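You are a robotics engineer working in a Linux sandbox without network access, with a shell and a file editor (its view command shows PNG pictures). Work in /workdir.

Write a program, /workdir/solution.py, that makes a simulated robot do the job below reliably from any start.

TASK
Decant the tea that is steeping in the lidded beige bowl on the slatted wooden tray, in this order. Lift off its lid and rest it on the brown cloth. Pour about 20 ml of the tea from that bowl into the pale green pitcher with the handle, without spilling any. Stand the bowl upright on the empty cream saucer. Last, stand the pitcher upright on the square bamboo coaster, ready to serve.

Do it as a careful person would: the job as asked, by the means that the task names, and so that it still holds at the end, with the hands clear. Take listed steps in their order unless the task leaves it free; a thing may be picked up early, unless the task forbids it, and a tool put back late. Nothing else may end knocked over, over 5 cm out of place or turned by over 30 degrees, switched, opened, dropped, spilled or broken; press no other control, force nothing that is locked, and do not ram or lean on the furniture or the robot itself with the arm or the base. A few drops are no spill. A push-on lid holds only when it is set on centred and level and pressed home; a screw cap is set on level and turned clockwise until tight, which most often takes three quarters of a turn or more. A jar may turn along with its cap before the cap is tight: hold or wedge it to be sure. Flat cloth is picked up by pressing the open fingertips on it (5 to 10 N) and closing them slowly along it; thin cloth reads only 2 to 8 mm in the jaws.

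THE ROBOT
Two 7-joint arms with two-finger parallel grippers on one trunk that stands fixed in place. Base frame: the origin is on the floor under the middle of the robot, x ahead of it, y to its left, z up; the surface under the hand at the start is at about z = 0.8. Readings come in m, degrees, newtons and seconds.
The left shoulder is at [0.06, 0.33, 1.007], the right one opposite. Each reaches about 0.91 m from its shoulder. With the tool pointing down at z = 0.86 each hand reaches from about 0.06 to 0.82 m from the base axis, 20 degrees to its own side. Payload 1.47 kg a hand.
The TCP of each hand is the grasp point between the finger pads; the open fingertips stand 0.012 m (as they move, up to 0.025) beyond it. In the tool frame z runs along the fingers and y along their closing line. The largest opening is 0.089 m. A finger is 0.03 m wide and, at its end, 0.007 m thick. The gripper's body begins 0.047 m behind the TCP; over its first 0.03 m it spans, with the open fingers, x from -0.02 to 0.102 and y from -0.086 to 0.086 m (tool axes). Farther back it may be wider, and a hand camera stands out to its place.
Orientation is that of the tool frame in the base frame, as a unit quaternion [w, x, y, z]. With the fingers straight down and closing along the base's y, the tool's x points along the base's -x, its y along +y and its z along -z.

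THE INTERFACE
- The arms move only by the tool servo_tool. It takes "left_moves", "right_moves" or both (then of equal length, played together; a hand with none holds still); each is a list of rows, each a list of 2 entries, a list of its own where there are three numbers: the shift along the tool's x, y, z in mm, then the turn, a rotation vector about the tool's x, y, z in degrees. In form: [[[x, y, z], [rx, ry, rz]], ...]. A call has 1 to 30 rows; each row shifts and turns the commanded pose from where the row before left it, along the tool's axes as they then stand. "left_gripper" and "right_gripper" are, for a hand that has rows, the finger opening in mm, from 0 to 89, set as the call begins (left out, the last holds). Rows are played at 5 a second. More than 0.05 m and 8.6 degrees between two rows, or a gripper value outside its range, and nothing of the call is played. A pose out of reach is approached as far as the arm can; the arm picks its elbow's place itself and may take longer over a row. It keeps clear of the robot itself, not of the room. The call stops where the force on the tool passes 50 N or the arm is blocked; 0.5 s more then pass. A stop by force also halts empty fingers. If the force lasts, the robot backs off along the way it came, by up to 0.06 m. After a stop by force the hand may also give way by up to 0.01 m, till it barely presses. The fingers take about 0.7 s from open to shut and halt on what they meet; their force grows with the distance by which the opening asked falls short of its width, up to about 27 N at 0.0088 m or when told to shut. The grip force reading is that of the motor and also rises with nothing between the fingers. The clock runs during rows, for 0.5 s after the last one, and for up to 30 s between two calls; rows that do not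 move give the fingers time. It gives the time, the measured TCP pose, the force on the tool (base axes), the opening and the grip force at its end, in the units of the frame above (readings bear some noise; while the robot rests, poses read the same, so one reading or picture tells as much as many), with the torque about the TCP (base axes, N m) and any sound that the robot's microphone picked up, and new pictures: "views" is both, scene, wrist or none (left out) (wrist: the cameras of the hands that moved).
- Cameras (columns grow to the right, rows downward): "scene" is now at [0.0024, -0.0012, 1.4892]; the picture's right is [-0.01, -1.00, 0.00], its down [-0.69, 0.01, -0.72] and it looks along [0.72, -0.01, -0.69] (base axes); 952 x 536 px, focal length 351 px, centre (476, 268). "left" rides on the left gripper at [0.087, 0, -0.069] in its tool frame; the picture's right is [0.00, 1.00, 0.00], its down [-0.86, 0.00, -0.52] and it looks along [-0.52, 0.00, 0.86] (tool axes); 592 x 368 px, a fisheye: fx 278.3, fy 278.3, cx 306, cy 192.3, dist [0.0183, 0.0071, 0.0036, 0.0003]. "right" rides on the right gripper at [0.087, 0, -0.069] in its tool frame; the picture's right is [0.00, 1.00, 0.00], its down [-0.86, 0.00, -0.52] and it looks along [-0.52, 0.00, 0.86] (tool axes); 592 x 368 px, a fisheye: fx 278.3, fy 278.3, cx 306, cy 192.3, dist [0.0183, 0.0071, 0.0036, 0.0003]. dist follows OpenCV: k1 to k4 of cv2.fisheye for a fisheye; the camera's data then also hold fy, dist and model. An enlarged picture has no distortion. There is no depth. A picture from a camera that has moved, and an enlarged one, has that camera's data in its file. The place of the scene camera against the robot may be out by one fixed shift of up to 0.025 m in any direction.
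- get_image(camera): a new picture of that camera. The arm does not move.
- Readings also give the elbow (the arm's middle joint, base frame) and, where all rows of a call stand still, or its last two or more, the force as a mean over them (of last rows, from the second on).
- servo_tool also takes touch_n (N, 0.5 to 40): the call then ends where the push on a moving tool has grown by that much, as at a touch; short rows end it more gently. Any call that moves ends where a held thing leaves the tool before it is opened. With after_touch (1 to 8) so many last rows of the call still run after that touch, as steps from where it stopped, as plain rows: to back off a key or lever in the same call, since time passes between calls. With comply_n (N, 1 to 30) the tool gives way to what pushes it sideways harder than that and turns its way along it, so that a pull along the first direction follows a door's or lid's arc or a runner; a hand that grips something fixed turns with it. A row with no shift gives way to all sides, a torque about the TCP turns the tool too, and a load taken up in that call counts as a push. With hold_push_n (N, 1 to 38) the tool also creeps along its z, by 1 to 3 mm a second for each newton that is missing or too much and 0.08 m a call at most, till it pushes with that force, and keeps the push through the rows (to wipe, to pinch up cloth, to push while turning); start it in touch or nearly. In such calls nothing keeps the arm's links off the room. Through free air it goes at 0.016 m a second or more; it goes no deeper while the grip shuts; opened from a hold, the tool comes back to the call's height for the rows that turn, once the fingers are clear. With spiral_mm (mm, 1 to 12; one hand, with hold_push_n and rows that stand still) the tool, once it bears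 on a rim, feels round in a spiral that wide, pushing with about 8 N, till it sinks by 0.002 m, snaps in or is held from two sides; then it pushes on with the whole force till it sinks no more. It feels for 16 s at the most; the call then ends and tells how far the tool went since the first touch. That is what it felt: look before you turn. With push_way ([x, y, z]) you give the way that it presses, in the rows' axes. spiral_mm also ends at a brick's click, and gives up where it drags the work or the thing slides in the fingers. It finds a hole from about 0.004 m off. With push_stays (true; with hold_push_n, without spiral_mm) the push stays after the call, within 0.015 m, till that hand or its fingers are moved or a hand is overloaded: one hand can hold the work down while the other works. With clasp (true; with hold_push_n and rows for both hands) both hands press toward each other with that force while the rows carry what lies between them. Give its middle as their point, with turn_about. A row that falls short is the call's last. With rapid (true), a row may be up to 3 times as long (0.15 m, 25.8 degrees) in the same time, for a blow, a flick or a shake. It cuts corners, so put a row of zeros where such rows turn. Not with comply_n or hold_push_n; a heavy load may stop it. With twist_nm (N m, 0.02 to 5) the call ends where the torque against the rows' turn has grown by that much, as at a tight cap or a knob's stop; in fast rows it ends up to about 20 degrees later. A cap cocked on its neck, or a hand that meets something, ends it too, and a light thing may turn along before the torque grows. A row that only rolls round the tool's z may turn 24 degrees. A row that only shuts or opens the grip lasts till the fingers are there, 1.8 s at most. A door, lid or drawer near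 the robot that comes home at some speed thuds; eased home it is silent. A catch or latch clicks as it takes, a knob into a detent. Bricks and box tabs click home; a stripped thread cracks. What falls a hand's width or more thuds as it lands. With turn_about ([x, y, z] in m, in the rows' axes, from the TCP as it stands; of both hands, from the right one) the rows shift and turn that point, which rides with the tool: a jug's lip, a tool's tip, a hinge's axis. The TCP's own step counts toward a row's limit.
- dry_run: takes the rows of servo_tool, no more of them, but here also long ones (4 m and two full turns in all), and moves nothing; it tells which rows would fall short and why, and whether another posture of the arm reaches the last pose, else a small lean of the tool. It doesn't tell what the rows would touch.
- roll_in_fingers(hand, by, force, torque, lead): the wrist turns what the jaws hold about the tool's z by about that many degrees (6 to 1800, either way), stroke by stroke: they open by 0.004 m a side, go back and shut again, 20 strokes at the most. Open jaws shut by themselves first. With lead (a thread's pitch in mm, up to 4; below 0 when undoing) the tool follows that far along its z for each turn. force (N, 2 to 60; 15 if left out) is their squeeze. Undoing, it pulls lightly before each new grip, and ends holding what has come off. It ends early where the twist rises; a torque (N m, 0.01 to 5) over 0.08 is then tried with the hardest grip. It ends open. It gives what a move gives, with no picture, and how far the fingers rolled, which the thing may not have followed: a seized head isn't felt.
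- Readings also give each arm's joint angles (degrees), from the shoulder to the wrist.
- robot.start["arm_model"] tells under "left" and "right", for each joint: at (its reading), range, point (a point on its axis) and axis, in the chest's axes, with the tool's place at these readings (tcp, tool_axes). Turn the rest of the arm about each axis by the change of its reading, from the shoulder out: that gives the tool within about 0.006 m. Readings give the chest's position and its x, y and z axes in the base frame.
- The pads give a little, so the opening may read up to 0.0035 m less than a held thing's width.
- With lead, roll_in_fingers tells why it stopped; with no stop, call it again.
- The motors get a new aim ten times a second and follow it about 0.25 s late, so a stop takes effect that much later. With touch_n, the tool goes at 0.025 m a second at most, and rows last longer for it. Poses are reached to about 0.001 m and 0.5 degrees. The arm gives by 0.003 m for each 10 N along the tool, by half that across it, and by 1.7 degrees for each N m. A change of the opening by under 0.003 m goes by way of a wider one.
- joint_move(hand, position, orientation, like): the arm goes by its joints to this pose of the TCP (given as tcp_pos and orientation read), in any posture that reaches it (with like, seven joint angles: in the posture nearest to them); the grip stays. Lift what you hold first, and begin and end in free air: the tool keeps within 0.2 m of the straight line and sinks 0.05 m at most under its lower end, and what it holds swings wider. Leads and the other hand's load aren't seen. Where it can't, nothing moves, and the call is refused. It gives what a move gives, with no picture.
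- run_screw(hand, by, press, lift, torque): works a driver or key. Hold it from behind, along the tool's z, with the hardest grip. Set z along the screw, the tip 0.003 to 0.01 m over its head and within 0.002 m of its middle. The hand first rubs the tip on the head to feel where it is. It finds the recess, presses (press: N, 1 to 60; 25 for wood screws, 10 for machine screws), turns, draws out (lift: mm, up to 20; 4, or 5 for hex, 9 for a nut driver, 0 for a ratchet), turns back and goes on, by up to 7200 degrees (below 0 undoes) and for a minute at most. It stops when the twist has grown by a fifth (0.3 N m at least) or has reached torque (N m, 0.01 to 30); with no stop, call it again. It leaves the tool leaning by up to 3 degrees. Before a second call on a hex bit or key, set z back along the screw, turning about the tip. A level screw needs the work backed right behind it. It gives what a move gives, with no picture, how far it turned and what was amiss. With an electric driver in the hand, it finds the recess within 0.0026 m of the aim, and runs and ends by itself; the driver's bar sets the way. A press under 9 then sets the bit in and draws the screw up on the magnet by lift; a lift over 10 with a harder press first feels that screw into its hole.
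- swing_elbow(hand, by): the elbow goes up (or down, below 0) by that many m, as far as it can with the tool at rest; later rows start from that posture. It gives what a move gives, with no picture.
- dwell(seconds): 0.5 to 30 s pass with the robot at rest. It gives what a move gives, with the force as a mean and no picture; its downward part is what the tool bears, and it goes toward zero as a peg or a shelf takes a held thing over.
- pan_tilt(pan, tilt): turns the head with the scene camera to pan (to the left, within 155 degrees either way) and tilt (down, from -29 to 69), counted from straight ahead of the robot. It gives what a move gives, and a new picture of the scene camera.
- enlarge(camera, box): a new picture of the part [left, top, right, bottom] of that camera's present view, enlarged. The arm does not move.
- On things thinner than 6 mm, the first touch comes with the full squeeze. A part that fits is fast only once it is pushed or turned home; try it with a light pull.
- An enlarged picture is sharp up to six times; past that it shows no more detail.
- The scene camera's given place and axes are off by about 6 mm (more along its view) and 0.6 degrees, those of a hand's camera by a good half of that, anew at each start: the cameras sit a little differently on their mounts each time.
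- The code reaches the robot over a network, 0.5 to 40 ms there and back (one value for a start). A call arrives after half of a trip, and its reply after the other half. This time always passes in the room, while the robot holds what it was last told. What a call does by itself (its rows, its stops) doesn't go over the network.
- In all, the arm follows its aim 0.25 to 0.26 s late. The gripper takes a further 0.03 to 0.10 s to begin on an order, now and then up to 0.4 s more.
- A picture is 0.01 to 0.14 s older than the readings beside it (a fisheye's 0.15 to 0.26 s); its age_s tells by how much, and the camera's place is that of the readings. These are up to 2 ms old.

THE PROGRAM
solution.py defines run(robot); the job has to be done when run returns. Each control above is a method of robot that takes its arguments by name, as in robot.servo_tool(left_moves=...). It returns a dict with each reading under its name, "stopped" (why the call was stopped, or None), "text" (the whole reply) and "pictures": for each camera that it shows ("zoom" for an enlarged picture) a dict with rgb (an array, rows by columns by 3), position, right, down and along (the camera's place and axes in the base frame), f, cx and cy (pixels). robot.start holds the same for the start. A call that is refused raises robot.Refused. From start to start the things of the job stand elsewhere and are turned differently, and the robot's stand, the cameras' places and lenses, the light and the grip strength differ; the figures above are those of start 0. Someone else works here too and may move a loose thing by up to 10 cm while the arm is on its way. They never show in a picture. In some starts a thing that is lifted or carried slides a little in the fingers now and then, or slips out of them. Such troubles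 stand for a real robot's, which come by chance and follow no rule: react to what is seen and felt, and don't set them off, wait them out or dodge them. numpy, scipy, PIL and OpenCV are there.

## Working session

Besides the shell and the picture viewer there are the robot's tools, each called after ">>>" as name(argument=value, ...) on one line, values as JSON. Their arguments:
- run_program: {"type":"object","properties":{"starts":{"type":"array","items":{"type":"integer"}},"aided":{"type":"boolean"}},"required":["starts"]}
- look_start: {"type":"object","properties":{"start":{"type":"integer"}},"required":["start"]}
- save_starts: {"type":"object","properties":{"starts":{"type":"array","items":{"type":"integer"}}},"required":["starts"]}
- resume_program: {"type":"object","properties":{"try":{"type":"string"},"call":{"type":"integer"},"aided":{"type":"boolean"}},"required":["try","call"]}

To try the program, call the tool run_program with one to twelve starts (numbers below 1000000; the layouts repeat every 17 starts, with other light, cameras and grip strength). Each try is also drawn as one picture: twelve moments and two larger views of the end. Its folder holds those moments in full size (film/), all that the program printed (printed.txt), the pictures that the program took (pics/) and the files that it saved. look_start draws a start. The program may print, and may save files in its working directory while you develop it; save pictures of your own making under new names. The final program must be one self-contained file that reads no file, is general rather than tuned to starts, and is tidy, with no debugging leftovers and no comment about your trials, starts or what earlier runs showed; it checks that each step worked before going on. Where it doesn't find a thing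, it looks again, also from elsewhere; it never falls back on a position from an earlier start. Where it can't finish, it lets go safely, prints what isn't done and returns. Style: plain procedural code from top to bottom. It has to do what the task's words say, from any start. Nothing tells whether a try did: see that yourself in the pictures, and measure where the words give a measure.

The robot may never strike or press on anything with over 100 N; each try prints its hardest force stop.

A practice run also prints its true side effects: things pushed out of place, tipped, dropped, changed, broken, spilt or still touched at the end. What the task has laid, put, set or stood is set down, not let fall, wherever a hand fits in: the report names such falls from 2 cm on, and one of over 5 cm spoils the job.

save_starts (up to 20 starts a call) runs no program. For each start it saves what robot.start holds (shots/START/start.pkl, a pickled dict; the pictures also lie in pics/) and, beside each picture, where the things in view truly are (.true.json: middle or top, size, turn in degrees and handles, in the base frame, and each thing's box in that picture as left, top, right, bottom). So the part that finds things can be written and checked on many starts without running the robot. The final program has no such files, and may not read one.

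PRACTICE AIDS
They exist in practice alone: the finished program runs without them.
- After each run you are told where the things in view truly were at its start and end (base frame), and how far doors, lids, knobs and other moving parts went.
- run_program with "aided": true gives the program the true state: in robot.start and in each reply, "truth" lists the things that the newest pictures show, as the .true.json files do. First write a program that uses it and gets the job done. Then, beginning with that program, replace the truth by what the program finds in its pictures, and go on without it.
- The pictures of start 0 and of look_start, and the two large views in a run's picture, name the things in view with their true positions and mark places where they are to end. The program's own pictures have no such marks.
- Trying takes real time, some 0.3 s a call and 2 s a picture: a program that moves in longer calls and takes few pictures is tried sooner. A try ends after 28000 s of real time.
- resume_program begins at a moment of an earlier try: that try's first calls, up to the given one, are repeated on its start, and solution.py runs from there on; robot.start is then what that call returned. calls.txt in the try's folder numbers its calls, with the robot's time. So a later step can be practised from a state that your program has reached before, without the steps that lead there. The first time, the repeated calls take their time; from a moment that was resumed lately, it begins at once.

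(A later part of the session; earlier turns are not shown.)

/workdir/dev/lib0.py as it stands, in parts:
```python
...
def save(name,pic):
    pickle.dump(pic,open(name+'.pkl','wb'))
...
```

>>> run_program(starts=[204,205,206,207,208,209,210,211,212,213], aided=false)

```text
start 204: the program ran to its end; ended at 182 s after 102 calls; force stops 0; side effects: none; picture: runs/051_start204/film.png
truly, at the start (base frame, m): gaiwan lid middle [0.674, -0.177, 0.909], turned -90.0 degrees; tea cloth middle [0.563, 0.282, 0.803]; gaiwan bowl middle [0.674, -0.177, 0.878], turned -90.0 degrees; tea pitcher middle [0.37, -0.004, 0.837], turned 112.0 degrees; gaiwan saucer middle [0.756, -0.153, 0.857], turned -90.0 degrees; bamboo coaster middle [0.407, -0.232, 0.804], turned 33.0 degrees; tea cup middle [0.61, -0.005, 0.866], turned -90.0 degrees; third tassel lock tip middle [0.536, -0.176, 0.842], turned to 0.1 degrees (shut -80.0, open 80.0); fourth tassel lock tip middle [0.538, -0.184, 0.842], turned to 0.0 degrees (shut -80.0, open 80.0); fifth tassel lock tip middle [0.538, -0.191, 0.84], turned to 0.0 degrees (shut -80.0, open 80.0); second tassel lock tip middle [0.537, -0.169, 0.843], turned to 0.1 degrees (shut -80.0, open 80.0); first tassel lock tip middle [0.535, -0.161, 0.841], turned to 1.1 degrees (shut -80.0, open 80.0); third tassel lock middle [0.568, -0.182, 0.858], turned to -0.1 degrees (shut -80.0, open 80.0); fifth tassel lock middle [0.568, -0.191, 0.857], turned to -0.1 degrees (shut -80.0, open 80.0); second tassel lock middle [0.569, -0.178, 0.858], turned to -0.1 degrees (shut -80.0, open 80.0); first tassel lock middle [0.569, -0.173, 0.857], turned to -0.1 degrees (shut -80.0, open 80.0)
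truly, at the end (base frame, m): gaiwan lid middle [0.563, 0.284, 0.816], turned -53.0 degrees; tea cloth middle [0.563, 0.282, 0.803]; gaiwan bowl middle [0.756, -0.151, 0.882], turned -97.0 degrees; tea pitcher middle [0.404, -0.216, 0.841], turned 104.0 degrees; gaiwan saucer middle [0.756, -0.152, 0.857], turned -90.0 degrees; bamboo coaster middle [0.407, -0.232, 0.804], turned 33.0 degrees; fifth tassel lock middle [0.568, -0.191, 0.857], turned to -0.3 degrees (shut -80.0, open 80.0); fourth tassel lock middle [0.568, -0.187, 0.858], turned to -0.3 degrees (shut -80.0, open 80.0); third tassel lock middle [0.568, -0.182, 0.858], turned to -0.3 degrees (shut -80.0, open 80.0); tea scale tare button middle [0.502, 0.515, 0.819], slid to -0.0 (shut 0.0, open 0.002); second tassel lock middle [0.569, -0.178, 0.858], turned to -0.3 degrees (shut -80.0, open 80.0); tassel middle [0.595, -0.189, 0.858], turned to 0.1 degrees (shut -70.0, open 70.0); first tassel lock middle [0.569, -0.173, 0.857], turned to -0.3 degrees (shut -80.0, open 80.0); fifth tassel lock tip middle [0.538, -0.191, 0.841], turned to -0.0 degrees (shut -80.0, open 80.0); fourth tassel lock tip middle [0.538, -0.184, 0.842], turned to -0.0 degrees (shut -80.0, open 80.0); tea spoon middle [0.56, 0.43, 0.807], turned -4.0 degrees
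truly, parts that move: third tassel lock tip turns from -80 (shut) to 80 (open) degrees: 0.1 at the start, 0.1 to 0.2 on the way, 0.2 at the end; fourth tassel lock tip turns from -80 (shut) to 80 (open) degrees: 0 at the start, 0 to 0 on the way, -0 at the end; fifth tassel lock tip turns from -80 (shut) to 80 (open) degrees: 0 at the start, 0 to 0 on the way, -0 at the end; second tassel lock tip turns from -80 (shut) to 80 (open) degrees: 0.1 at the start, 0.1 to 0.2 on the way, 0.2 at the end; first tassel lock tip turns from -80 (shut) to 80 (open) degrees: 1.1 at the start, 1.1 to 1.3 on the way, 1.3 at the end; third tassel lock turns from -80 (shut) to 80 (open) degrees: -0.1 at the start, -0.3 to -0.1 on the way, -0.3 at the end; fifth tassel lock turns from -80 (shut) to 80 (open) degrees: -0.1 at the start, -0.3 to -0.1 on the way, -0.3 at the end; second tassel lock turns from -80 (shut) to 80 (open) degrees: -0.1 at the start, -0.3 to -0.1 on the way, -0.3 at the end
Poured 20 ml.
The tea is decanted and ready to serve.

start 205: the program ran to its end; ended at 186 s after 102 calls; force stops 0; side effects: none; picture: runs/051_start205/film.png
truly, at the start (base frame, m): gaiwan lid middle [0.674, -0.177, 0.909], turned -90.0 degrees; tea cloth middle [0.563, 0.282, 0.803]; gaiwan bowl middle [0.674, -0.177, 0.878], turned -90.0 degrees; tea pitcher middle [0.406, 0.113, 0.837], turned 78.0 degrees; gaiwan saucer middle [0.768, -0.155, 0.857], turned -11.0 degrees; bamboo coaster middle [0.235, -0.218, 0.804], turned 5.0 degrees; tea cup middle [0.61, -0.005, 0.866], turned -90.0 degrees; third tassel lock tip middle [0.536, -0.176, 0.842], turned to 0.1 degrees (shut -80.0, open 80.0); second tassel lock tip middle [0.537, -0.169,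 0.843], turned to 0.1 degrees (shut -80.0, open 80.0); first tassel lock tip middle [0.535, -0.161, 0.841], turned to 1.1 degrees (shut -80.0, open 80.0); fourth tassel lock tip middle [0.538, -0.184, 0.842], turned to 0.0 degrees (shut -80.0, open 80.0); third tassel lock middle [0.568, -0.182, 0.858], turned to -0.1 degrees (shut -80.0, open 80.0); fourth tassel lock middle [0.568, -0.187, 0.858], turned to -0.1 degrees (shut -80.0, open 80.0); second tassel lock middle [0.569, -0.178, 0.858], turned to -0.1 degrees (shut -80.0, open 80.0); fifth tassel lock tip middle [0.538, -0.191, 0.84], turned to 0.0 degrees (shut -80.0, open 80.0); fifth tassel lock middle [0.568, -0.191, 0.857], turned to -0.1 degrees (shut -80.0, open 80.0)
truly, at the end (base frame, m): gaiwan lid middle [0.561, 0.284, 0.816], turned -53.0 degrees; tea cloth middle [0.563, 0.282, 0.803]; gaiwan bowl middle [0.771, -0.153, 0.882], turned -99.0 degrees; tea pitcher middle [0.227, -0.205, 0.841], turned 118.0 degrees; gaiwan saucer middle [0.768, -0.155, 0.857], turned -11.0 degrees; bamboo coaster middle [0.235, -0.218, 0.804], turned 5.0 degrees; fifth tassel lock middle [0.568, -0.191, 0.857], turned to -0.4 degrees (shut -80.0, open 80.0); fourth tassel lock middle [0.568, -0.187, 0.858], turned to -0.4 degrees (shut -80.0, open 80.0); third tassel lock middle [0.568, -0.182, 0.858], turned to -0.4 degrees (shut -80.0, open 80.0); tea scale tare button middle [0.502, 0.515, 0.819], slid to -0.0 (shut 0.0, open 0.002); second tassel lock middle [0.569, -0.178, 0.858], turned to -0.4 degrees (shut -80.0, open 80.0); tassel middle [0.595, -0.189, 0.858], turned to 0.2 degrees (shut -70.0, open 70.0); first tassel lock middle [0.569, -0.173, 0.857], turned to -0.4 degrees (shut -80.0, open 80.0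); fifth tassel lock tip middle [0.538, -0.191, 0.841], turned to -0.0 degrees (shut -80.0, open 80.0); fourth tassel lock tip middle [0.538, -0.184, 0.842], turned to -0.0 degrees (shut -80.0, open 80.0); tea spoon middle [0.56, 0.43, 0.807], turned -4.0 degrees
truly, parts that move: third tassel lock tip turns from -80 (shut) to 80 (open) degrees: 0.1 at the start, 0.1 to 0.3 on the way, 0.3 at the end; second tassel lock tip turns from -80 (shut) to 80 (open) degrees: 0.1 at the start, 0.1 to 0.2 on the way, 0.2 at the end; first tassel lock tip turns from -80 (shut) to 80 (open) degrees: 1.1 at the start, 1.1 to 1.4 on the way, 1.4 at the end; fourth tassel lock tip turns from -80 (shut) to 80 (open) degrees: 0 at the start, 0 to 0 on the way, -0 at the end; third tassel lock turns from -80 (shut) to 80 (open) degrees: -0.1 at the start, -0.4 to -0.1 on the way, -0.4 at the end; fourth tassel lock turns from -80 (shut) to 80 (open) degrees: -0.1 at the start, -0.4 to -0.1 on the way, -0.4 at the end; second tassel lock turns from -80 (shut) to 80 (open) degrees: -0.1 at the start, -0.4 to -0.1 on the way, -0.4 at the end; fifth tassel lock tip turns from -80 (shut) to 80 (open) degrees: 0 at the start, 0 to 0 on the way, -0 at the end
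Poured 23 ml.
The tea is decanted and ready to serve.

start 206: the program ran to its end; ended at 218 s after 123 calls; force stops 0; side effects: none; picture: runs/051_start206/film.png
truly, at the start (base frame, m): gaiwan lid middle [0.674, -0.177, 0.909], turned -90.0 degrees; tea cloth middle [0.563, 0.282, 0.803]; gaiwan bowl middle [0.674, -0.177, 0.878], turned -90.0 degrees; tea pitcher middle [0.258, 0.004, 0.837], turned 138.0 degrees; gaiwan saucer middle [0.756, -0.153, 0.857], turned -90.0 degrees; bamboo coaster middle [0.442, -0.126, 0.804], turned 131.0 degrees; filigree pendant middle [0.542, -0.526, 0.801], turned -52.0 degrees; yellow paper sheet middle [0.585, -0.52, 0.8]; burgundy satin cord middle [0.592, -0.528, 0.802]; tea cup middle [0.61, -0.005, 0.866], turned -90.0 degrees
truly, at the end (base frame, m): gaiwan lid middle [0.564, 0.285, 0.816], turned -53.0 degrees; tea cloth middle [0.563, 0.282, 0.803]; gaiwan bowl middle [0.756, -0.155, 0.882], turned -98.0 degrees; tea pitcher middle [0.433, -0.112, 0.841], turned 128.0 degrees; gaiwan saucer middle [0.755, -0.152, 0.857], turned -90.0 degrees; bamboo coaster middle [0.442, -0.126, 0.804], turned 131.0 degrees; fifth tassel lock middle [0.568, -0.191, 0.857], turned to -0.3 degrees (shut -80.0, open 80.0); fourth tassel lock middle [0.568, -0.187, 0.858], turned to -0.3 degrees (shut -80.0, open 80.0); third tassel lock middle [0.568, -0.182, 0.858], turned to -0.3 degrees (shut -80.0, open 80.0); tea scale tare button middle [0.502, 0.515, 0.819], slid to -0.0 (shut 0.0, open 0.002); second tassel lock middle [0.569, -0.178, 0.858], turned to -0.3 degrees (shut -80.0, open 80.0); tassel middle [0.595, -0.189, 0.858], turned to 0.1 degrees (shut -70.0, open 70.0); first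 tassel lock middle [0.569, -0.173, 0.857], turned to -0.3 degrees (shut -80.0, open 80.0); fifth tassel lock tip middle [0.538, -0.191, 0.841], turned to -0.0 degrees (shut -80.0, open 80.0); fourth tassel lock tip middle [0.538, -0.184, 0.842], turned to -0.0 degrees (shut -80.0, open 80.0); tea spoon middle [0.56, 0.43, 0.807], turned -4.0 degrees
truly, parts that move: tea scale tare button slides from 0 (shut) to 2 (open) mm: -0 at the start, -0 to -0 on the way, -0 at the end; fifth tassel lock turns from -80 (shut) to 80 (open) degrees: -0.1 at the start, -0.3 to -0.1 on the way, -0.3 at the end; fourth tassel lock turns from -80 (shut) to 80 (open) degrees: -0.1 at the start, -0.3 to -0.1 on the way, -0.3 at the end; third tassel lock turns from -80 (shut) to 80 (open) degrees: -0.1 at the start, -0.3 to -0.1 on the way, -0.3 at the end; second tassel lock turns from -80 (shut) to 80 (open) degrees: -0.1 at the start, -0.3 to -0.1 on the way, -0.3 at the end; tassel turns from -70 (shut) to 70 (open) degrees: 0 at the start, 0 to 0.1 on the way, 0.1 at the end; first tassel lock turns from -80 (shut) to 80 (open) degrees: -0.1 at the start, -0.3 to -0.1 on the way, -0.3 at the end; fifth tassel lock tip turns from -80 (shut) to 80 (open) degrees: 0 at the start, 0 to 0 on the way, -0 at the end
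Poured 21 ml.
The tea is decanted and ready to serve.

start 207: the program ran to its end; ended at 185 s after 104 calls; force stops 0; side effects: none; picture: runs/051_start207/film.png
truly, at the start (base frame, m): gaiwan lid middle [0.674, -0.177, 0.909], turned -90.0 degrees; tea cloth middle [0.563, 0.282, 0.803]; gaiwan bowl middle [0.674, -0.177, 0.878], turned -90.0 degrees; tea pitcher middle [0.404, 0.03, 0.837], turned -91.0 degrees; gaiwan saucer middle [0.756, -0.153, 0.857], turned -90.0 degrees; bamboo coaster middle [0.469, -0.311, 0.804], turned -2.0 degrees; third tassel lock tip middle [0.536, -0.176, 0.842], turned to 0.1 degrees (shut -80.0, open 80.0); second tassel lock tip middle [0.537, -0.169, 0.843], turned to 0.1 degrees (shut -80.0, open 80.0); first tassel lock tip middle [0.535, -0.161, 0.841], turned to 1.1 degrees (shut -80.0, open 80.0); fourth tassel lock tip middle [0.538, -0.184, 0.842], turned to 0.0 degrees (shut -80.0, open 80.0); fifth tassel lock tip middle [0.538, -0.191, 0.84], turned to 0.0 degrees (shut -80.0, open 80.0); third tassel lock middle [0.568, -0.182, 0.858], turned to -0.1 degrees (shut -80.0, open 80.0); fourth tassel lock middle [0.568, -0.187, 0.858], turned to -0.1 degrees (shut -80.0, open 80.0); second tassel lock middle [0.569, -0.178, 0.858], turned to -0.1 degrees (shut -80.0, open 80.0); fifth tassel lock middle [0.568, -0.191, 0.857], turned to -0.1 degrees (shut -80.0, open 80.0); first tassel lock middle [0.569, -0.173, 0.857], turned to -0.1 degrees (shut -80.0, open 80.0)
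truly, at the end (base frame, m): gaiwan lid middle [0.563, 0.286, 0.816], turned -53.0 degrees; tea cloth middle [0.563, 0.282, 0.803]; gaiwan bowl middle [0.756, -0.152, 0.882], turned -96.0 degrees; tea pitcher middle [0.468, -0.323, 0.841], turned -91.0 degrees; gaiwan saucer middle [0.756, -0.153, 0.857], turned -90.0 degrees; bamboo coaster middle [0.469, -0.311, 0.804], turned -2.0 degrees; fifth tassel lock middle [0.568, -0.191, 0.857], turned to -0.4 degrees (shut -80.0, open 80.0); fourth tassel lock middle [0.568, -0.187, 0.858], turned to -0.4 degrees (shut -80.0, open 80.0); third tassel lock middle [0.568, -0.182, 0.858], turned to -0.4 degrees (shut -80.0, open 80.0); tea scale tare button middle [0.502, 0.515, 0.819], slid to -0.0 (shut 0.0, open 0.002); second tassel lock middle [0.569, -0.178, 0.858], turned to -0.4 degrees (shut -80.0, open 80.0); tassel middle [0.595, -0.189, 0.858], turned to 0.2 degrees (shut -70.0, open 70.0); first tassel lock middle [0.569, -0.173, 0.857], turned to -0.4 degrees (shut -80.0, open 80.0); fifth tassel lock tip middle [0.538, -0.191, 0.841], turned to -0.0 degrees (shut -80.0, open 80.0); fourth tassel lock tip middle [0.538, -0.184, 0.842], turned to -0.0 degrees (shut -80.0, open 80.0); tea spoon middle [0.56, 0.43, 0.807], turned -4.0 degrees
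truly, parts that move: third tassel lock tip turns from -80 (shut) to 80 (open) degrees: 0.1 at the start, 0.1 to 0.2 on the way, 0.2 at the end; second tassel lock tip turns from -80 (shut) to 80 (open) degrees: 0.1 at the start, 0.1 to 0.2 on the way, 0.2 at the end; first tassel lock tip turns from -80 (shut) to 80 (open) degrees: 1.1 at the start, 1.1 to 1.3 on the way, 1.3 at the end; fourth tassel lock tip turns from -80 (shut) to 80 (open) degrees: 0 at the start, 0 to 0 on the way, -0 at the end; fifth tassel lock tip turns from -80 (shut) to 80 (open) degrees: 0 at the start, 0 to 0 on the way, -0 at the end; third tassel lock turns from -80 (shut) to 80 (open) degrees: -0.1 at the start, -0.4 to -0.1 on the way, -0.4 at the end; fourth tassel lock turns from -80 (shut) to 80 (open) degrees: -0.1 at the start, -0.4 to -0.1 on the way, -0.4 at the end; second tassel lock turns from -80 (shut) to 80 (open) degrees: -0.1 at the start, -0.4 to -0.1 on the way, -0.4 at the end
Poured 19 ml.
The tea is decanted and ready to serve.

start 208: the program ran to its end; ended at 186 s after 102 calls; force stops 0; side effects: none; picture: runs/051_start208/film.png
truly, at the start (base frame, m): gaiwan lid middle [0.674, -0.227, 0.909], turned -90.0 degrees; tea cloth middle [0.563, 0.232, 0.803]; gaiwan bowl middle [0.674, -0.227, 0.878], turned -90.0 degrees; tea pitcher middle [0.291, 0.133, 0.837], turned -107.0 degrees; gaiwan saucer middle [0.756, -0.203, 0.857], turned -90.0 degrees; bamboo coaster middle [0.426, -0.178, 0.804], turned 30.0 degrees; first tassel lock tip middle [0.535, -0.211, 0.841], turned to 1.1 degrees (shut -80.0, open 80.0); second tassel lock tip middle [0.537, -0.219, 0.843], turned to 0.1 degrees (shut -80.0, open 80.0); third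 tassel lock tip middle [0.536, -0.226, 0.842], turned to 0.1 degrees (shut -80.0, open 80.0); fourth tassel lock tip middle [0.538, -0.234, 0.842], turned to 0.0 degrees (shut -80.0, open 80.0); fifth tassel lock tip middle [0.538, -0.241, 0.84], turned to 0.0 degrees (shut -80.0, open 80.0); third tassel lock middle [0.568, -0.232, 0.858], turned to -0.1 degrees (shut -80.0, open 80.0); second tassel lock middle [0.569, -0.228, 0.858], turned to -0.1 degrees (shut -80.0, open 80.0); first tassel lock middle [0.569, -0.223, 0.857], turned to -0.1 degrees (shut -80.0, open 80.0); fifth tassel lock middle [0.568, -0.241, 0.857], turned to -0.1 degrees (shut -80.0, open 80.0); tassel middle [0.595, -0.239, 0.858], turned to 0.0 degrees (shut -70.0, open 70.0)
truly, at the end (base frame, m): gaiwan lid middle [0.563, 0.233, 0.816], turned -52.0 degrees; tea cloth middle [0.563, 0.232, 0.803]; gaiwan bowl middle [0.756, -0.202, 0.882], turned -101.0 degrees; tea pitcher middle [0.429, -0.192, 0.841], turned -69.0 degrees; gaiwan saucer middle [0.757, -0.203, 0.857], turned -90.0 degrees; bamboo coaster middle [0.426, -0.178, 0.804], turned 30.0 degrees; fifth tassel lock middle [0.568, -0.241, 0.857], turned to -0.5 degrees (shut -80.0, open 80.0); fourth tassel lock middle [0.568, -0.237, 0.858], turned to -0.6 degrees (shut -80.0, open 80.0); third tassel lock middle [0.568, -0.232, 0.858], turned to -0.6 degrees (shut -80.0, open 80.0); second tassel lock middle [0.569, -0.228, 0.858], turned to -0.5 degrees (shut -80.0, open 80.0); tassel middle [0.595, -0.239, 0.858], turned to 0.3 degrees (shut -70.0, open 70.0); first tassel lock middle [0.569, -0.223, 0.857], turned to -0.5 degrees (shut -80.0, open 80.0); fifth tassel lock tip middle [0.538, -0.241, 0.841], turned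 to -0.0 degrees (shut -80.0, open 80.0); fourth tassel lock tip middle [0.538, -0.234, 0.842], turned to -0.0 degrees (shut -80.0, open 80.0); tea scale tare button middle [0.502, 0.465, 0.819], slid to -0.0 (shut 0.0, open 0.002); third tassel lock tip middle [0.536, -0.226, 0.842], turned to 0.3 degrees (shut -80.0, open 80.0)
truly, parts that move: first tassel lock tip turns from -80 (shut) to 80 (open) degrees: 1.1 at the start, 1.1 to 1.4 on the way, 1.4 at the end; second tassel lock tip turns from -80 (shut) to 80 (open) degrees: 0.1 at the start, 0.1 to 0.2 on the way, 0.2 at the end; third tassel lock tip turns from -80 (shut) to 80 (open) degrees: 0.1 at the start, 0.1 to 0.3 on the way, 0.3 at the end; fourth tassel lock tip turns from -80 (shut) to 80 (open) degrees: 0 at the start, 0 to 0 on the way, -0 at the end; fifth tassel lock tip turns from -80 (shut) to 80 (open) degrees: 0 at the start, 0 to 0 on the way, -0 at the end; third tassel lock turns from -80 (shut) to 80 (open) degrees: -0.1 at the start, -0.6 to -0.1 on the way, -0.6 at the end; second tassel lock turns from -80 (shut) to 80 (open) degrees: -0.1 at the start, -0.5 to -0.1 on the way, -0.5 at the end; first tassel lock turns from -80 (shut) to 80 (open) degrees: -0.1 at the start, -0.5 to -0.1 on the way, -0.5 at the end
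Poured 18 ml.
The tea is decanted and ready to serve.

start 209: the program ran to its end; ended at 211 s after 121 calls; force stops 0; side effects: none; picture: runs/051_start209/film.png
truly, at the start (base frame, m): gaiwan lid middle [0.674, -0.177, 0.909], turned -90.0 degrees; tea cloth middle [0.563, 0.282, 0.803]; gaiwan bowl middle [0.674, -0.177, 0.878], turned -90.0 degrees; tea pitcher middle [0.458, -0.267, 0.837], turned 177.0 degrees; gaiwan saucer middle [0.756, -0.153, 0.857], turned -90.0 degrees; bamboo coaster middle [0.273, -0.329, 0.804], turned -156.0 degrees; tea cup middle [0.61, -0.005, 0.866], turned -90.0 degrees; first tassel lock tip middle [0.535, -0.161, 0.841], turned to 1.1 degrees (shut -80.0, open 80.0); second tassel lock tip middle [0.537, -0.169, 0.843], turned to 0.1 degrees (shut -80.0, open 80.0); third tassel lock tip middle [0.536, -0.176, 0.842], turned to 0.1 degrees (shut -80.0, open 80.0); first tassel lock middle [0.569, -0.173, 0.857], turned to -0.1 degrees (shut -80.0, open 80.0); second tassel lock middle [0.569, -0.178, 0.858], turned to -0.1 degrees (shut -80.0, open 80.0); fourth tassel lock tip middle [0.538, -0.184, 0.842], turned to 0.0 degrees (shut -80.0, open 80.0); tea cup middle [0.635, -0.112, 0.866], turned -90.0 degrees; third tassel lock middle [0.568, -0.182, 0.858], turned to -0.1 degrees (shut -80.0, open 80.0); fourth tassel lock middle [0.568, -0.187, 0.858], turned to -0.1 degrees (shut -80.0, open 80.0)
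truly, at the end (base frame, m): gaiwan lid middle [0.564, 0.286, 0.816], turned -53.0 degrees; tea cloth middle [0.563, 0.282, 0.803]; gaiwan bowl middle [0.759, -0.154, 0.882], turned -98.0 degrees; tea pitcher middle [0.272, -0.315, 0.841], turned 96.0 degrees; gaiwan saucer middle [0.757, -0.154, 0.857], turned -91.0 degrees; bamboo coaster middle [0.273, -0.329, 0.804], turned -156.0 degrees; fifth tassel lock middle [0.568, -0.191, 0.857], turned to -0.3 degrees (shut -80.0, open 80.0); fourth tassel lock middle [0.568, -0.187, 0.858], turned to -0.4 degrees (shut -80.0, open 80.0); third tassel lock middle [0.568, -0.182, 0.858], turned to -0.4 degrees (shut -80.0, open 80.0); tea scale tare button middle [0.502, 0.515, 0.819], slid to -0.0 (shut 0.0, open 0.002); second tassel lock middle [0.569, -0.178, 0.858], turned to -0.4 degrees (shut -80.0, open 80.0); tassel middle [0.595, -0.189, 0.858], turned to 0.2 degrees (shut -70.0, open 70.0); first tassel lock middle [0.569, -0.173, 0.857], turned to -0.3 degrees (shut -80.0, open 80.0); fifth tassel lock tip middle [0.538, -0.191, 0.841], turned to -0.0 degrees (shut -80.0, open 80.0); fourth tassel lock tip middle [0.538, -0.184, 0.842], turned to -0.0 degrees (shut -80.0, open 80.0); tea spoon middle [0.56, 0.43, 0.807], turned -4.0 degrees
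truly, parts that move: first tassel lock tip turns from -80 (shut) to 80 (open) degrees: 1.1 at the start, 1.1 to 1.3 on the way, 1.3 at the end; second tassel lock tip turns from -80 (shut) to 80 (open) degrees: 0.1 at the start, 0.1 to 0.2 on the way, 0.2 at the end; third tassel lock tip turns from -80 (shut) to 80 (open) degrees: 0.1 at the start, 0.1 to 0.2 on the way, 0.2 at the end; first tassel lock turns from -80 (shut) to 80 (open) degrees: -0.1 at the start, -0.3 to -0.1 on the way, -0.3 at the end; second tassel lock turns from -80 (shut) to 80 (open) degrees: -0.1 at the start, -0.4 to -0.1 on the way, -0.4 at the end; fourth tassel lock tip turns from -80 (shut) to 80 (open) degrees: 0 at the start, 0 to 0 on the way, -0 at the end; third tassel lock turns from -80 (shut) to 80 (open) degrees: -0.1 at the start, -0.4 to -0.1 on the way, -0.4 at the end; fourth tassel lock turns from -80 (shut) to 80 (open) degrees: -0.1 at the start, -0.4 to -0.1 on the way, -0.4 at the end
Poured 21 ml.
The tea is decanted and ready to serve.

start 210: the program ran to its end; ended at 302 s after 168 calls; force stops 0; side effects: none; picture: runs/051_start210/film.png
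truly, at the start (base frame, m): gaiwan lid middle [0.674, -0.077, 0.909], turned -90.0 degrees; tea cloth middle [0.563, 0.382, 0.803]; gaiwan bowl middle [0.674, -0.077, 0.878], turned -90.0 degrees; tea pitcher middle [0.267, -0.052, 0.837], turned -176.0 degrees; gaiwan saucer middle [0.78, -0.053, 0.857], turned -6.0 degrees; bamboo coaster middle [0.272, -0.198, 0.804], turned -58.0 degrees; tea cup middle [0.61, 0.095, 0.866], turned -90.0 degrees; fifth tassel lock tip middle [0.538, -0.091, 0.84], turned to 0.0 degrees (shut -80.0, open 80.0); third tassel lock tip middle [0.536, -0.076, 0.842], turned to 0.1 degrees (shut -80.0, open 80.0); fourth tassel lock tip middle [0.539, -0.084, 0.842], turned to 0.0 degrees (shut -80.0, open 80.0); fifth tassel lock middle [0.568, -0.091, 0.857], turned to -0.1 degrees (shut -80.0, open 80.0); third tassel lock middle [0.568, -0.082, 0.858], turned to -0.1 degrees (shut -80.0, open 80.0); second tassel lock tip middle [0.537, -0.069, 0.843], turned to 0.1 degrees (shut -80.0, open 80.0); second tassel lock middle [0.569, -0.078, 0.858], turned to -0.1 degrees (shut -80.0, open 80.0); first tassel lock tip middle [0.535, -0.061, 0.841], turned to 1.1 degrees (shut -80.0, open 80.0); first tassel lock middle [0.569, -0.073, 0.857], turned to -0.1 degrees (shut -80.0, open 80.0)
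truly, at the end (base frame, m): gaiwan lid middle [0.562, 0.382, 0.816], turned -82.0 degrees; tea cloth middle [0.563, 0.382, 0.803]; gaiwan bowl middle [0.79, -0.043, 0.883], turned -121.0 degrees; tea pitcher middle [0.26, -0.188, 0.841], turned 133.0 degrees; gaiwan saucer middle [0.789, -0.04, 0.857], turned -4.0 degrees; bamboo coaster middle [0.272, -0.198, 0.804], turned -58.0 degrees; yellow paper sheet middle [0.585, -0.42, 0.8]; burgundy satin cord middle [0.592, -0.428, 0.802]
truly, parts that move: fifth tassel lock tip turns from -80 (shut) to 80 (open) degrees: 0 at the start, -0.1 to 0 on the way, -0.1 at the end; third tassel lock tip turns from -80 (shut) to 80 (open) degrees: 0.1 at the start, 0.1 to 0.6 on the way, 0.6 at the end; fourth tassel lock tip turns from -80 (shut) to 80 (open) degrees: 0 at the start, -0.2 to 0 on the way, -0.2 at the end; fifth tassel lock turns from -80 (shut) to 80 (open) degrees: -0.1 at the start, -1.3 to -0.1 on the way, -1.3 at the end; third tassel lock turns from -80 (shut) to 80 (open) degrees: -0.1 at the start, -1.3 to -0.1 on the way, -1.3 at the end; second tassel lock tip turns from -80 (shut) to 80 (open) degrees: 0.1 at the start, 0.1 to 0.5 on the way, 0.5 at the end; second tassel lock turns from -80 (shut) to 80 (open) degrees: -0.1 at the start, -1.3 to -0.1 on the way, -1.3 at the end; first tassel lock tip turns from -80 (shut) to 80 (open) degrees: 1.1 at the start, 1.1 to 2 on the way, 2 at the end
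Poured 18 ml.
stand_bowl: the bowl is not in the middle of the saucer
stand_bowl: the fingers have no good hold of the bowl
The tea is decanted and ready to serve.

start 211: the program ran to its end; ended at 188 s after 108 calls; force stops 0; side effects: none; picture: runs/051_start211/film.png
truly, at the start (base frame, m): gaiwan lid middle [0.674, -0.177, 0.909], turned -90.0 degrees; tea cloth middle [0.563, 0.282, 0.803]; gaiwan bowl middle [0.674, -0.177, 0.878], turned -90.0 degrees; tea pitcher middle [0.298, 0.06, 0.837], turned -86.0 degrees; gaiwan saucer middle [0.756, -0.153, 0.857], turned -90.0 degrees; bamboo coaster middle [0.341, -0.099, 0.804], turned -152.0 degrees; third tassel lock tip middle [0.536, -0.176, 0.842], turned to 0.1 degrees (shut -80.0, open 80.0); second tassel lock tip middle [0.537, -0.169, 0.843], turned to 0.1 degrees (shut -80.0, open 80.0); first tassel lock tip middle [0.535, -0.161, 0.841], turned to 1.1 degrees (shut -80.0, open 80.0); fourth tassel lock tip middle [0.538, -0.184, 0.842], turned to 0.0 degrees (shut -80.0, open 80.0); third tassel lock middle [0.568, -0.182, 0.858], turned to -0.1 degrees (shut -80.0, open 80.0); fifth tassel lock tip middle [0.538, -0.191, 0.84], turned to 0.0 degrees (shut -80.0, open 80.0); fourth tassel lock middle [0.568, -0.187, 0.858], turned to -0.1 degrees (shut -80.0, open 80.0); fifth tassel lock middle [0.568, -0.191, 0.857], turned to -0.1 degrees (shut -80.0, open 80.0); first tassel lock middle [0.569, -0.173, 0.857], turned to -0.1 degrees (shut -80.0, open 80.0); tassel middle [0.595, -0.189, 0.858], turned to 0.0 degrees (shut -70.0, open 70.0)
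truly, at the end (base frame, m): gaiwan lid middle [0.561, 0.285, 0.816], turned -53.0 degrees; tea cloth middle [0.563, 0.282, 0.803]; gaiwan bowl middle [0.755, -0.152, 0.882], turned -96.0 degrees; tea pitcher middle [0.352, -0.11, 0.841], turned -54.0 degrees; gaiwan saucer middle [0.756, -0.153, 0.857], turned -90.0 degrees; bamboo coaster middle [0.341, -0.099, 0.804], turned -152.0 degrees; fifth tassel lock middle [0.568, -0.191, 0.857], turned to -0.4 degrees (shut -80.0, open 80.0); fourth tassel lock middle [0.568, -0.187, 0.858], turned to -0.5 degrees (shut -80.0, open 80.0); third tassel lock middle [0.568, -0.182, 0.858], turned to -0.5 degrees (shut -80.0, open 80.0); tea scale tare button middle [0.502, 0.515, 0.819], slid to -0.0 (shut 0.0, open 0.002); second tassel lock middle [0.569, -0.178, 0.858], turned to -0.4 degrees (shut -80.0, open 80.0); tassel middle [0.595, -0.189, 0.858], turned to 0.3 degrees (shut -70.0, open 70.0); first tassel lock middle [0.569, -0.173, 0.857], turned to -0.4 degrees (shut -80.0, open 80.0); fifth tassel lock tip middle [0.538, -0.191, 0.841], turned to -0.0 degrees (shut -80.0, open 80.0); fourth tassel lock tip middle [0.538, -0.184, 0.842], turned to -0.0 degrees (shut -80.0, open 80.0); tea spoon middle [0.56, 0.43, 0.807], turned -4.0 degrees
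truly, parts that move: third tassel lock tip turns from -80 (shut) to 80 (open) degrees: 0.1 at the start, 0.1 to 0.2 on the way, 0.2 at the end; second tassel lock tip turns from -80 (shut) to 80 (open) degrees: 0.1 at the start, 0.1 to 0.2 on the way, 0.2 at the end; first tassel lock tip turns from -80 (shut) to 80 (open) degrees: 1.1 at the start, 1.1 to 1.3 on the way, 1.3 at the end; fourth tassel lock tip turns from -80 (shut) to 80 (open) degrees: 0 at the start, 0 to 0 on the way, -0 at the end; third tassel lock turns from -80 (shut) to 80 (open) degrees: -0.1 at the start, -0.5 to -0.1 on the way, -0.5 at the end; fifth tassel lock tip turns from -80 (shut) to 80 (open) degrees: 0 at the start, 0 to 0 on the way, -0 at the end; fourth tassel lock turns from -80 (shut) to 80 (open) degrees: -0.1 at the start, -0.5 to -0.1 on the way, -0.5 at the end; fifth tassel lock turns from -80 (shut) to 80 (open) degrees: -0.1 at the start, -0.4 to -0.1 on the way, -0.4 at the end
Poured 19 ml.
The tea is decanted and ready to serve.

start 212: the program ran to its end; ended at 241 s after 140 calls; force stops 0; side effects: none; picture: runs/051_start212/film.png
truly, at the start (base frame, m): gaiwan lid middle [0.724, -0.226, 0.909], turned -90.0 degrees; tea cloth middle [0.613, 0.232, 0.803]; gaiwan bowl middle [0.724, -0.226, 0.878], turned -90.0 degrees; tea pitcher middle [0.34, -0.031, 0.837], turned 138.0 degrees; gaiwan saucer middle [0.806, -0.202, 0.857], turned -90.0 degrees; bamboo coaster middle [0.438, -0.292, 0.804], turned 92.0 degrees; tea cup middle [0.66, -0.055, 0.866], turned -90.0 degrees
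truly, at the end (base frame, m): gaiwan lid middle [0.613, 0.233, 0.816], turned -58.0 degrees; tea cloth middle [0.613, 0.233, 0.803]; gaiwan bowl middle [0.806, -0.202, 0.882], turned -103.0 degrees; tea pitcher middle [0.439, -0.279, 0.841], turned 79.0 degrees; gaiwan saucer middle [0.805, -0.202, 0.857], turned -90.0 degrees; bamboo coaster middle [0.438, -0.292, 0.804], turned 92.0 degrees; fifth tassel lock middle [0.618, -0.241, 0.857], turned to -0.4 degrees (shut -80.0, open 80.0); fourth tassel lock middle [0.618, -0.237, 0.858], turned to -0.4 degrees (shut -80.0, open 80.0); tea scale tare button middle [0.552, 0.465, 0.819], slid to -0.0 (shut 0.0, open 0.002); third tassel lock middle [0.618, -0.232, 0.858], turned to -0.4 degrees (shut -80.0, open 80.0); second tassel lock middle [0.619, -0.227, 0.858], turned to -0.4 degrees (shut -80.0, open 80.0); fifth tassel lock tip middle [0.588, -0.241, 0.841], turned to -0.0 degrees (shut -80.0, open 80.0); fourth tassel lock tip middle [0.588, -0.233, 0.842], turned to -0.0 degrees (shut -80.0, open 80.0); first tassel lock middle [0.619, -0.223, 0.857], turned to -0.4 degrees (shut -80.0, open 80.0); third tassel lock tip middle [0.586, -0.226, 0.842], turned to 0.2 degrees (shut -80.0, open 80.0); tassel middle [0.645, -0.239, 0.858], turned to 0.2 degrees (shut -70.0, open 70.0)
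truly, parts that move: tea scale tare button slides from 0 (shut) to 2 (open) mm: -0 at the start, -0 to -0 on the way, -0 at the end; fifth tassel lock turns from -80 (shut) to 80 (open) degrees: -0.1 at the start, -0.4 to -0.1 on the way, -0.4 at the end; fourth tassel lock turns from -80 (shut) to 80 (open) degrees: -0.1 at the start, -0.4 to -0.1 on the way, -0.4 at the end; third tassel lock turns from -80 (shut) to 80 (open) degrees: -0.1 at the start, -0.4 to -0.1 on the way, -0.4 at the end; second tassel lock turns from -80 (shut) to 80 (open) degrees: -0.1 at the start, -0.4 to -0.1 on the way, -0.4 at the end; fifth tassel lock tip turns from -80 (shut) to 80 (open) degrees: 0 at the start, 0 to 0 on the way, -0 at the end; fourth tassel lock tip turns from -80 (shut) to 80 (open) degrees: 0 at the start, 0 to 0 on the way, -0 at the end; first tassel lock turns from -80 (shut) to 80 (open) degrees: -0.1 at the start, -0.4 to -0.1 on the way, -0.4 at the end
Poured 19 ml.
The tea is decanted and ready to serve.

start 213: the program ran to its end; ended at 215 s after 123 calls; force stops 0; side effects: none; picture: runs/051_start213/film.png
truly, at the start (base frame, m): gaiwan lid middle [0.724, -0.226, 0.909], turned -90.0 degrees; tea cloth middle [0.613, 0.232, 0.803]; gaiwan bowl middle [0.724, -0.226, 0.878], turned -90.0 degrees; tea pitcher middle [0.424, -0.274, 0.837], turned 88.0 degrees; gaiwan saucer middle [0.806, -0.202, 0.857], turned -90.0 degrees; bamboo coaster middle [0.421, -0.574, 0.804], turned -130.0 degrees; tea cup middle [0.66, -0.055, 0.866], turned -90.0 degrees; first tassel lock tip middle [0.585, -0.211, 0.841], turned to 1.1 degrees (shut -80.0, open 80.0); second tassel lock tip middle [0.587, -0.219, 0.843],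 turned to 0.1 degrees (shut -80.0, open 80.0); third tassel lock tip middle [0.586, -0.226, 0.842], turned to 0.1 degrees (shut -80.0, open 80.0); fourth tassel lock tip middle [0.589, -0.233, 0.842], turned to 0.0 degrees (shut -80.0, open 80.0); fifth tassel lock tip middle [0.588, -0.241, 0.84], turned to 0.0 degrees (shut -80.0, open 80.0); tea cup middle [0.685, -0.161, 0.866], turned -90.0 degrees
truly, at the end (base frame, m): gaiwan lid middle [0.614, 0.236, 0.816], turned -55.0 degrees; tea cloth middle [0.613, 0.232, 0.803]; gaiwan bowl middle [0.812, -0.203, 0.882], turned -103.0 degrees; tea pitcher middle [0.427, -0.56, 0.841], turned 66.0 degrees; gaiwan saucer middle [0.807, -0.203, 0.857], turned -91.0 degrees; bamboo coaster middle [0.421, -0.574, 0.804], turned -130.0 degrees; fifth tassel lock middle [0.618, -0.241, 0.857], turned to -0.3 degrees (shut -80.0, open 80.0); fourth tassel lock middle [0.618, -0.237, 0.858], turned to -0.4 degrees (shut -80.0, open 80.0); third tassel lock middle [0.618, -0.232, 0.858], turned to -0.4 degrees (shut -80.0, open 80.0); tea scale tare button middle [0.552, 0.465, 0.819], slid to -0.0 (shut 0.0, open 0.002); second tassel lock middle [0.619, -0.227, 0.858], turned to -0.4 degrees (shut -80.0, open 80.0); fifth tassel lock tip middle [0.588, -0.241, 0.841], turned to -0.0 degrees (shut -80.0, open 80.0); fourth tassel lock tip middle [0.588, -0.233, 0.842], turned to -0.0 degrees (shut -80.0, open 80.0); first tassel lock middle [0.619, -0.223, 0.857], turned to -0.3 degrees (shut -80.0, open 80.0); third tassel lock tip middle [0.586, -0.226, 0.842], turned to 0.2 degrees (shut -80.0, open 80.0); tassel middle [0.645, -0.239, 0.858], turned to 0.2 degrees (shut -70.0, open 70.0)
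truly, parts that move: first tassel lock tip turns from -80 (shut) to 80 (open) degrees: 1.1 at the start, 1.1 to 1.3 on the way, 1.3 at the end; second tassel lock tip turns from -80 (shut) to 80 (open) degrees: 0.1 at the start, 0.1 to 0.2 on the way, 0.2 at the end; third tassel lock tip turns from -80 (shut) to 80 (open) degrees: 0.1 at the start, 0.1 to 0.2 on the way, 0.2 at the end; fourth tassel lock tip turns from -80 (shut) to 80 (open) degrees: 0 at the start, 0 to 0 on the way, -0 at the end; fifth tassel lock tip turns from -80 (shut) to 80 (open) degrees: 0 at the start, 0 to 0 on the way, -0 at the end; tea scale tare button slides from 0 (shut) to 2 (open) mm: -0 at the start, -0 to -0 on the way, -0 at the end; third tassel lock turns from -80 (shut) to 80 (open) degrees: -0.1 at the start, -0.4 to -0.1 on the way, -0.4 at the end; second tassel lock turns from -80 (shut) to 80 (open) degrees: -0.1 at the start, -0.4 to -0.1 on the way, -0.4 at the end
Poured 21 ml.
The tea is decanted and ready to serve.
```

View /workdir/runs/051_start210/film.png

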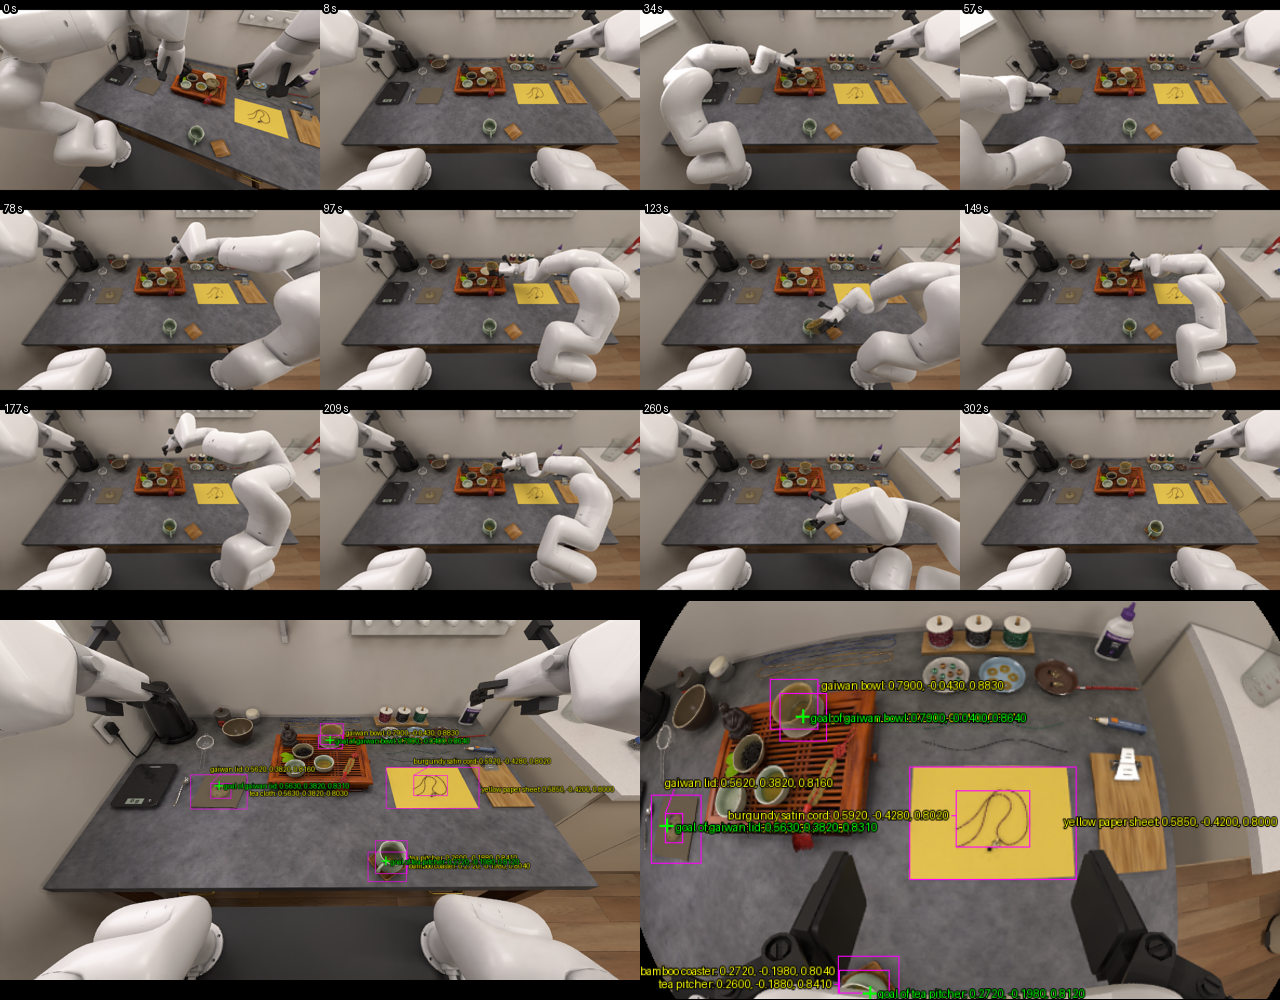

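```bash
cd /workdir; ls runs/051_start210 runs/051_start210/film; ls runs/051_start210/pics | grep png | tr '\n' ' '; cut -c1-200 runs/051_start210/calls.txt | sed -n 85,150p
```

```text
runs/051_start210:
calls.txt
film
film.png
pics
printed.txt
solution.py

runs/051_start210/film:
00_0s.png
01_8s.png
02_34s.png
03_57s.png
04_78s.png
05_97s.png
06_123s.png
07_149s.png
08_177s.png
09_209s.png
10_260s.png
11_302s.png
000_left.png 000_right.png 000_scene.png 002_left.png 005_right.png 006_scene.png 007_scene.png 011_right.png 013_right.png 016_right.png 018_right.png 024_left.png 027_left.png 029_left.png 032_left.png 034_left.png 042_left.png 051_left.png 057_right.png 061_right.png 066_right.png 073_zoom.png 075_right.png 078_right.png 080_right.png 082_right.png 085_right.png 089_right.png 096_zoom.png 099_zoom.png 103_right.png 107_right.png 116_right.png 126_right.png 129_right.png 141_right.png 145_right.png 150_right.png 155_right.png 157_right.png 161_right.png 175_right.png 180_right.png 183_right.png 191_right.png 199_right.png 85 149.0 s servo_tool
86 149.0 s get_image
87 151.2 s servo_tool
88 154.9 s servo_tool
89 156.1 s servo_tool
90 157.2 s servo_tool
91 158.5 s servo_tool
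92 161.2 s servo_tool
93 162.8 s servo_tool
94 162.8 s get_image
95 164.0 s servo_tool
96 166.7 s servo_tool
97 168.7 s servo_tool
98 171.3 s joint_move
99 172.0 s joint_move
100 174.8 s joint_move
101 177.1 s servo_tool
102 177.2 s get_image
103 180.9 s servo_tool
104 182.8 s servo_tool
105 182.8 s get_image
106 188.0 s servo_tool
107 189.3 s servo_tool
108 190.5 s servo_tool
109 193.2 s servo_tool
110 195.5 s servo_tool
111 197.9 s joint_move
112 198.7 s joint_move
113 201.5 s joint_move
114 203.7 s servo_tool
115 203.8 s get_image
116 207.5 s servo_tool
117 209.4 s servo_tool
118 209.4 s get_image
119 214.6 s servo_tool
120 215.7 s servo_tool
121 217.5 s servo_tool
122 220.3 s servo_tool
123 220.3 s get_image
124 222.7 s servo_tool
125 225.2 s servo_tool
126 227.8 s servo_tool
127 227.8 s get_image
128 229.5 s servo_tool
129 229.5 s get_image
130 232.1 s servo_tool
131 234.6 s servo_tool
132 234.6 s get_image
133 236.6 s servo_tool
134 239.8 s servo_tool
135 241.4 s servo_tool
136 243.0 s servo_tool
137 244.5 s servo_tool
138 245.6 s servo_tool
139 247.2 s servo_tool
140 248.3 s servo_tool
141 249.5 s servo_tool
142 250.6 s servo_tool
143 253.5 s servo_tool
144 255.2 s servo_tool
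145 255.2 s get_image
146 257.5 s servo_tool
147 260.3 s joint_move
148 261.9 s servo_tool
149 261.9 s get_image
150 265.2 s servo_tool
```

```bash
cd /workdir; cat dev/mont.py; cd runs/051_start210/pics; python - <<'E'
from PIL import Image, ImageDraw
names=['103_right','107_right','116_right','126_right','129_right','141_right','145_right','161_right','175_right']
W,H=592,368
m=Image.new('RGB',(3*W,3*H))
for i,n in enumerate(names):
    im=Image.open(n+'.png').convert('RGB'); ImageDraw.Draw(im).text((5,5),n,fill=(255,255,0)); m.paste(im,(i%3*W,i//3*H))
m.save('/workdir/dev/m.png')
E
```

```text
import sys
from PIL import Image
out,cols,w=sys.argv[1],int(sys.argv[2]),int(sys.argv[3])
ims=[Image.open(p).convert('RGB') for p in sys.argv[4:]]
ims=[m.resize((w,int(m.height*w/m.width)),Image.LANCZOS) for m in ims]
h=max(m.height for m in ims)
W=Image.new('RGB',(w*cols,h*((len(ims)+cols-1)//cols)))
for i,m in enumerate(ims): W.paste(m,(i%cols*w,i//cols*h))
W.save(out)
```

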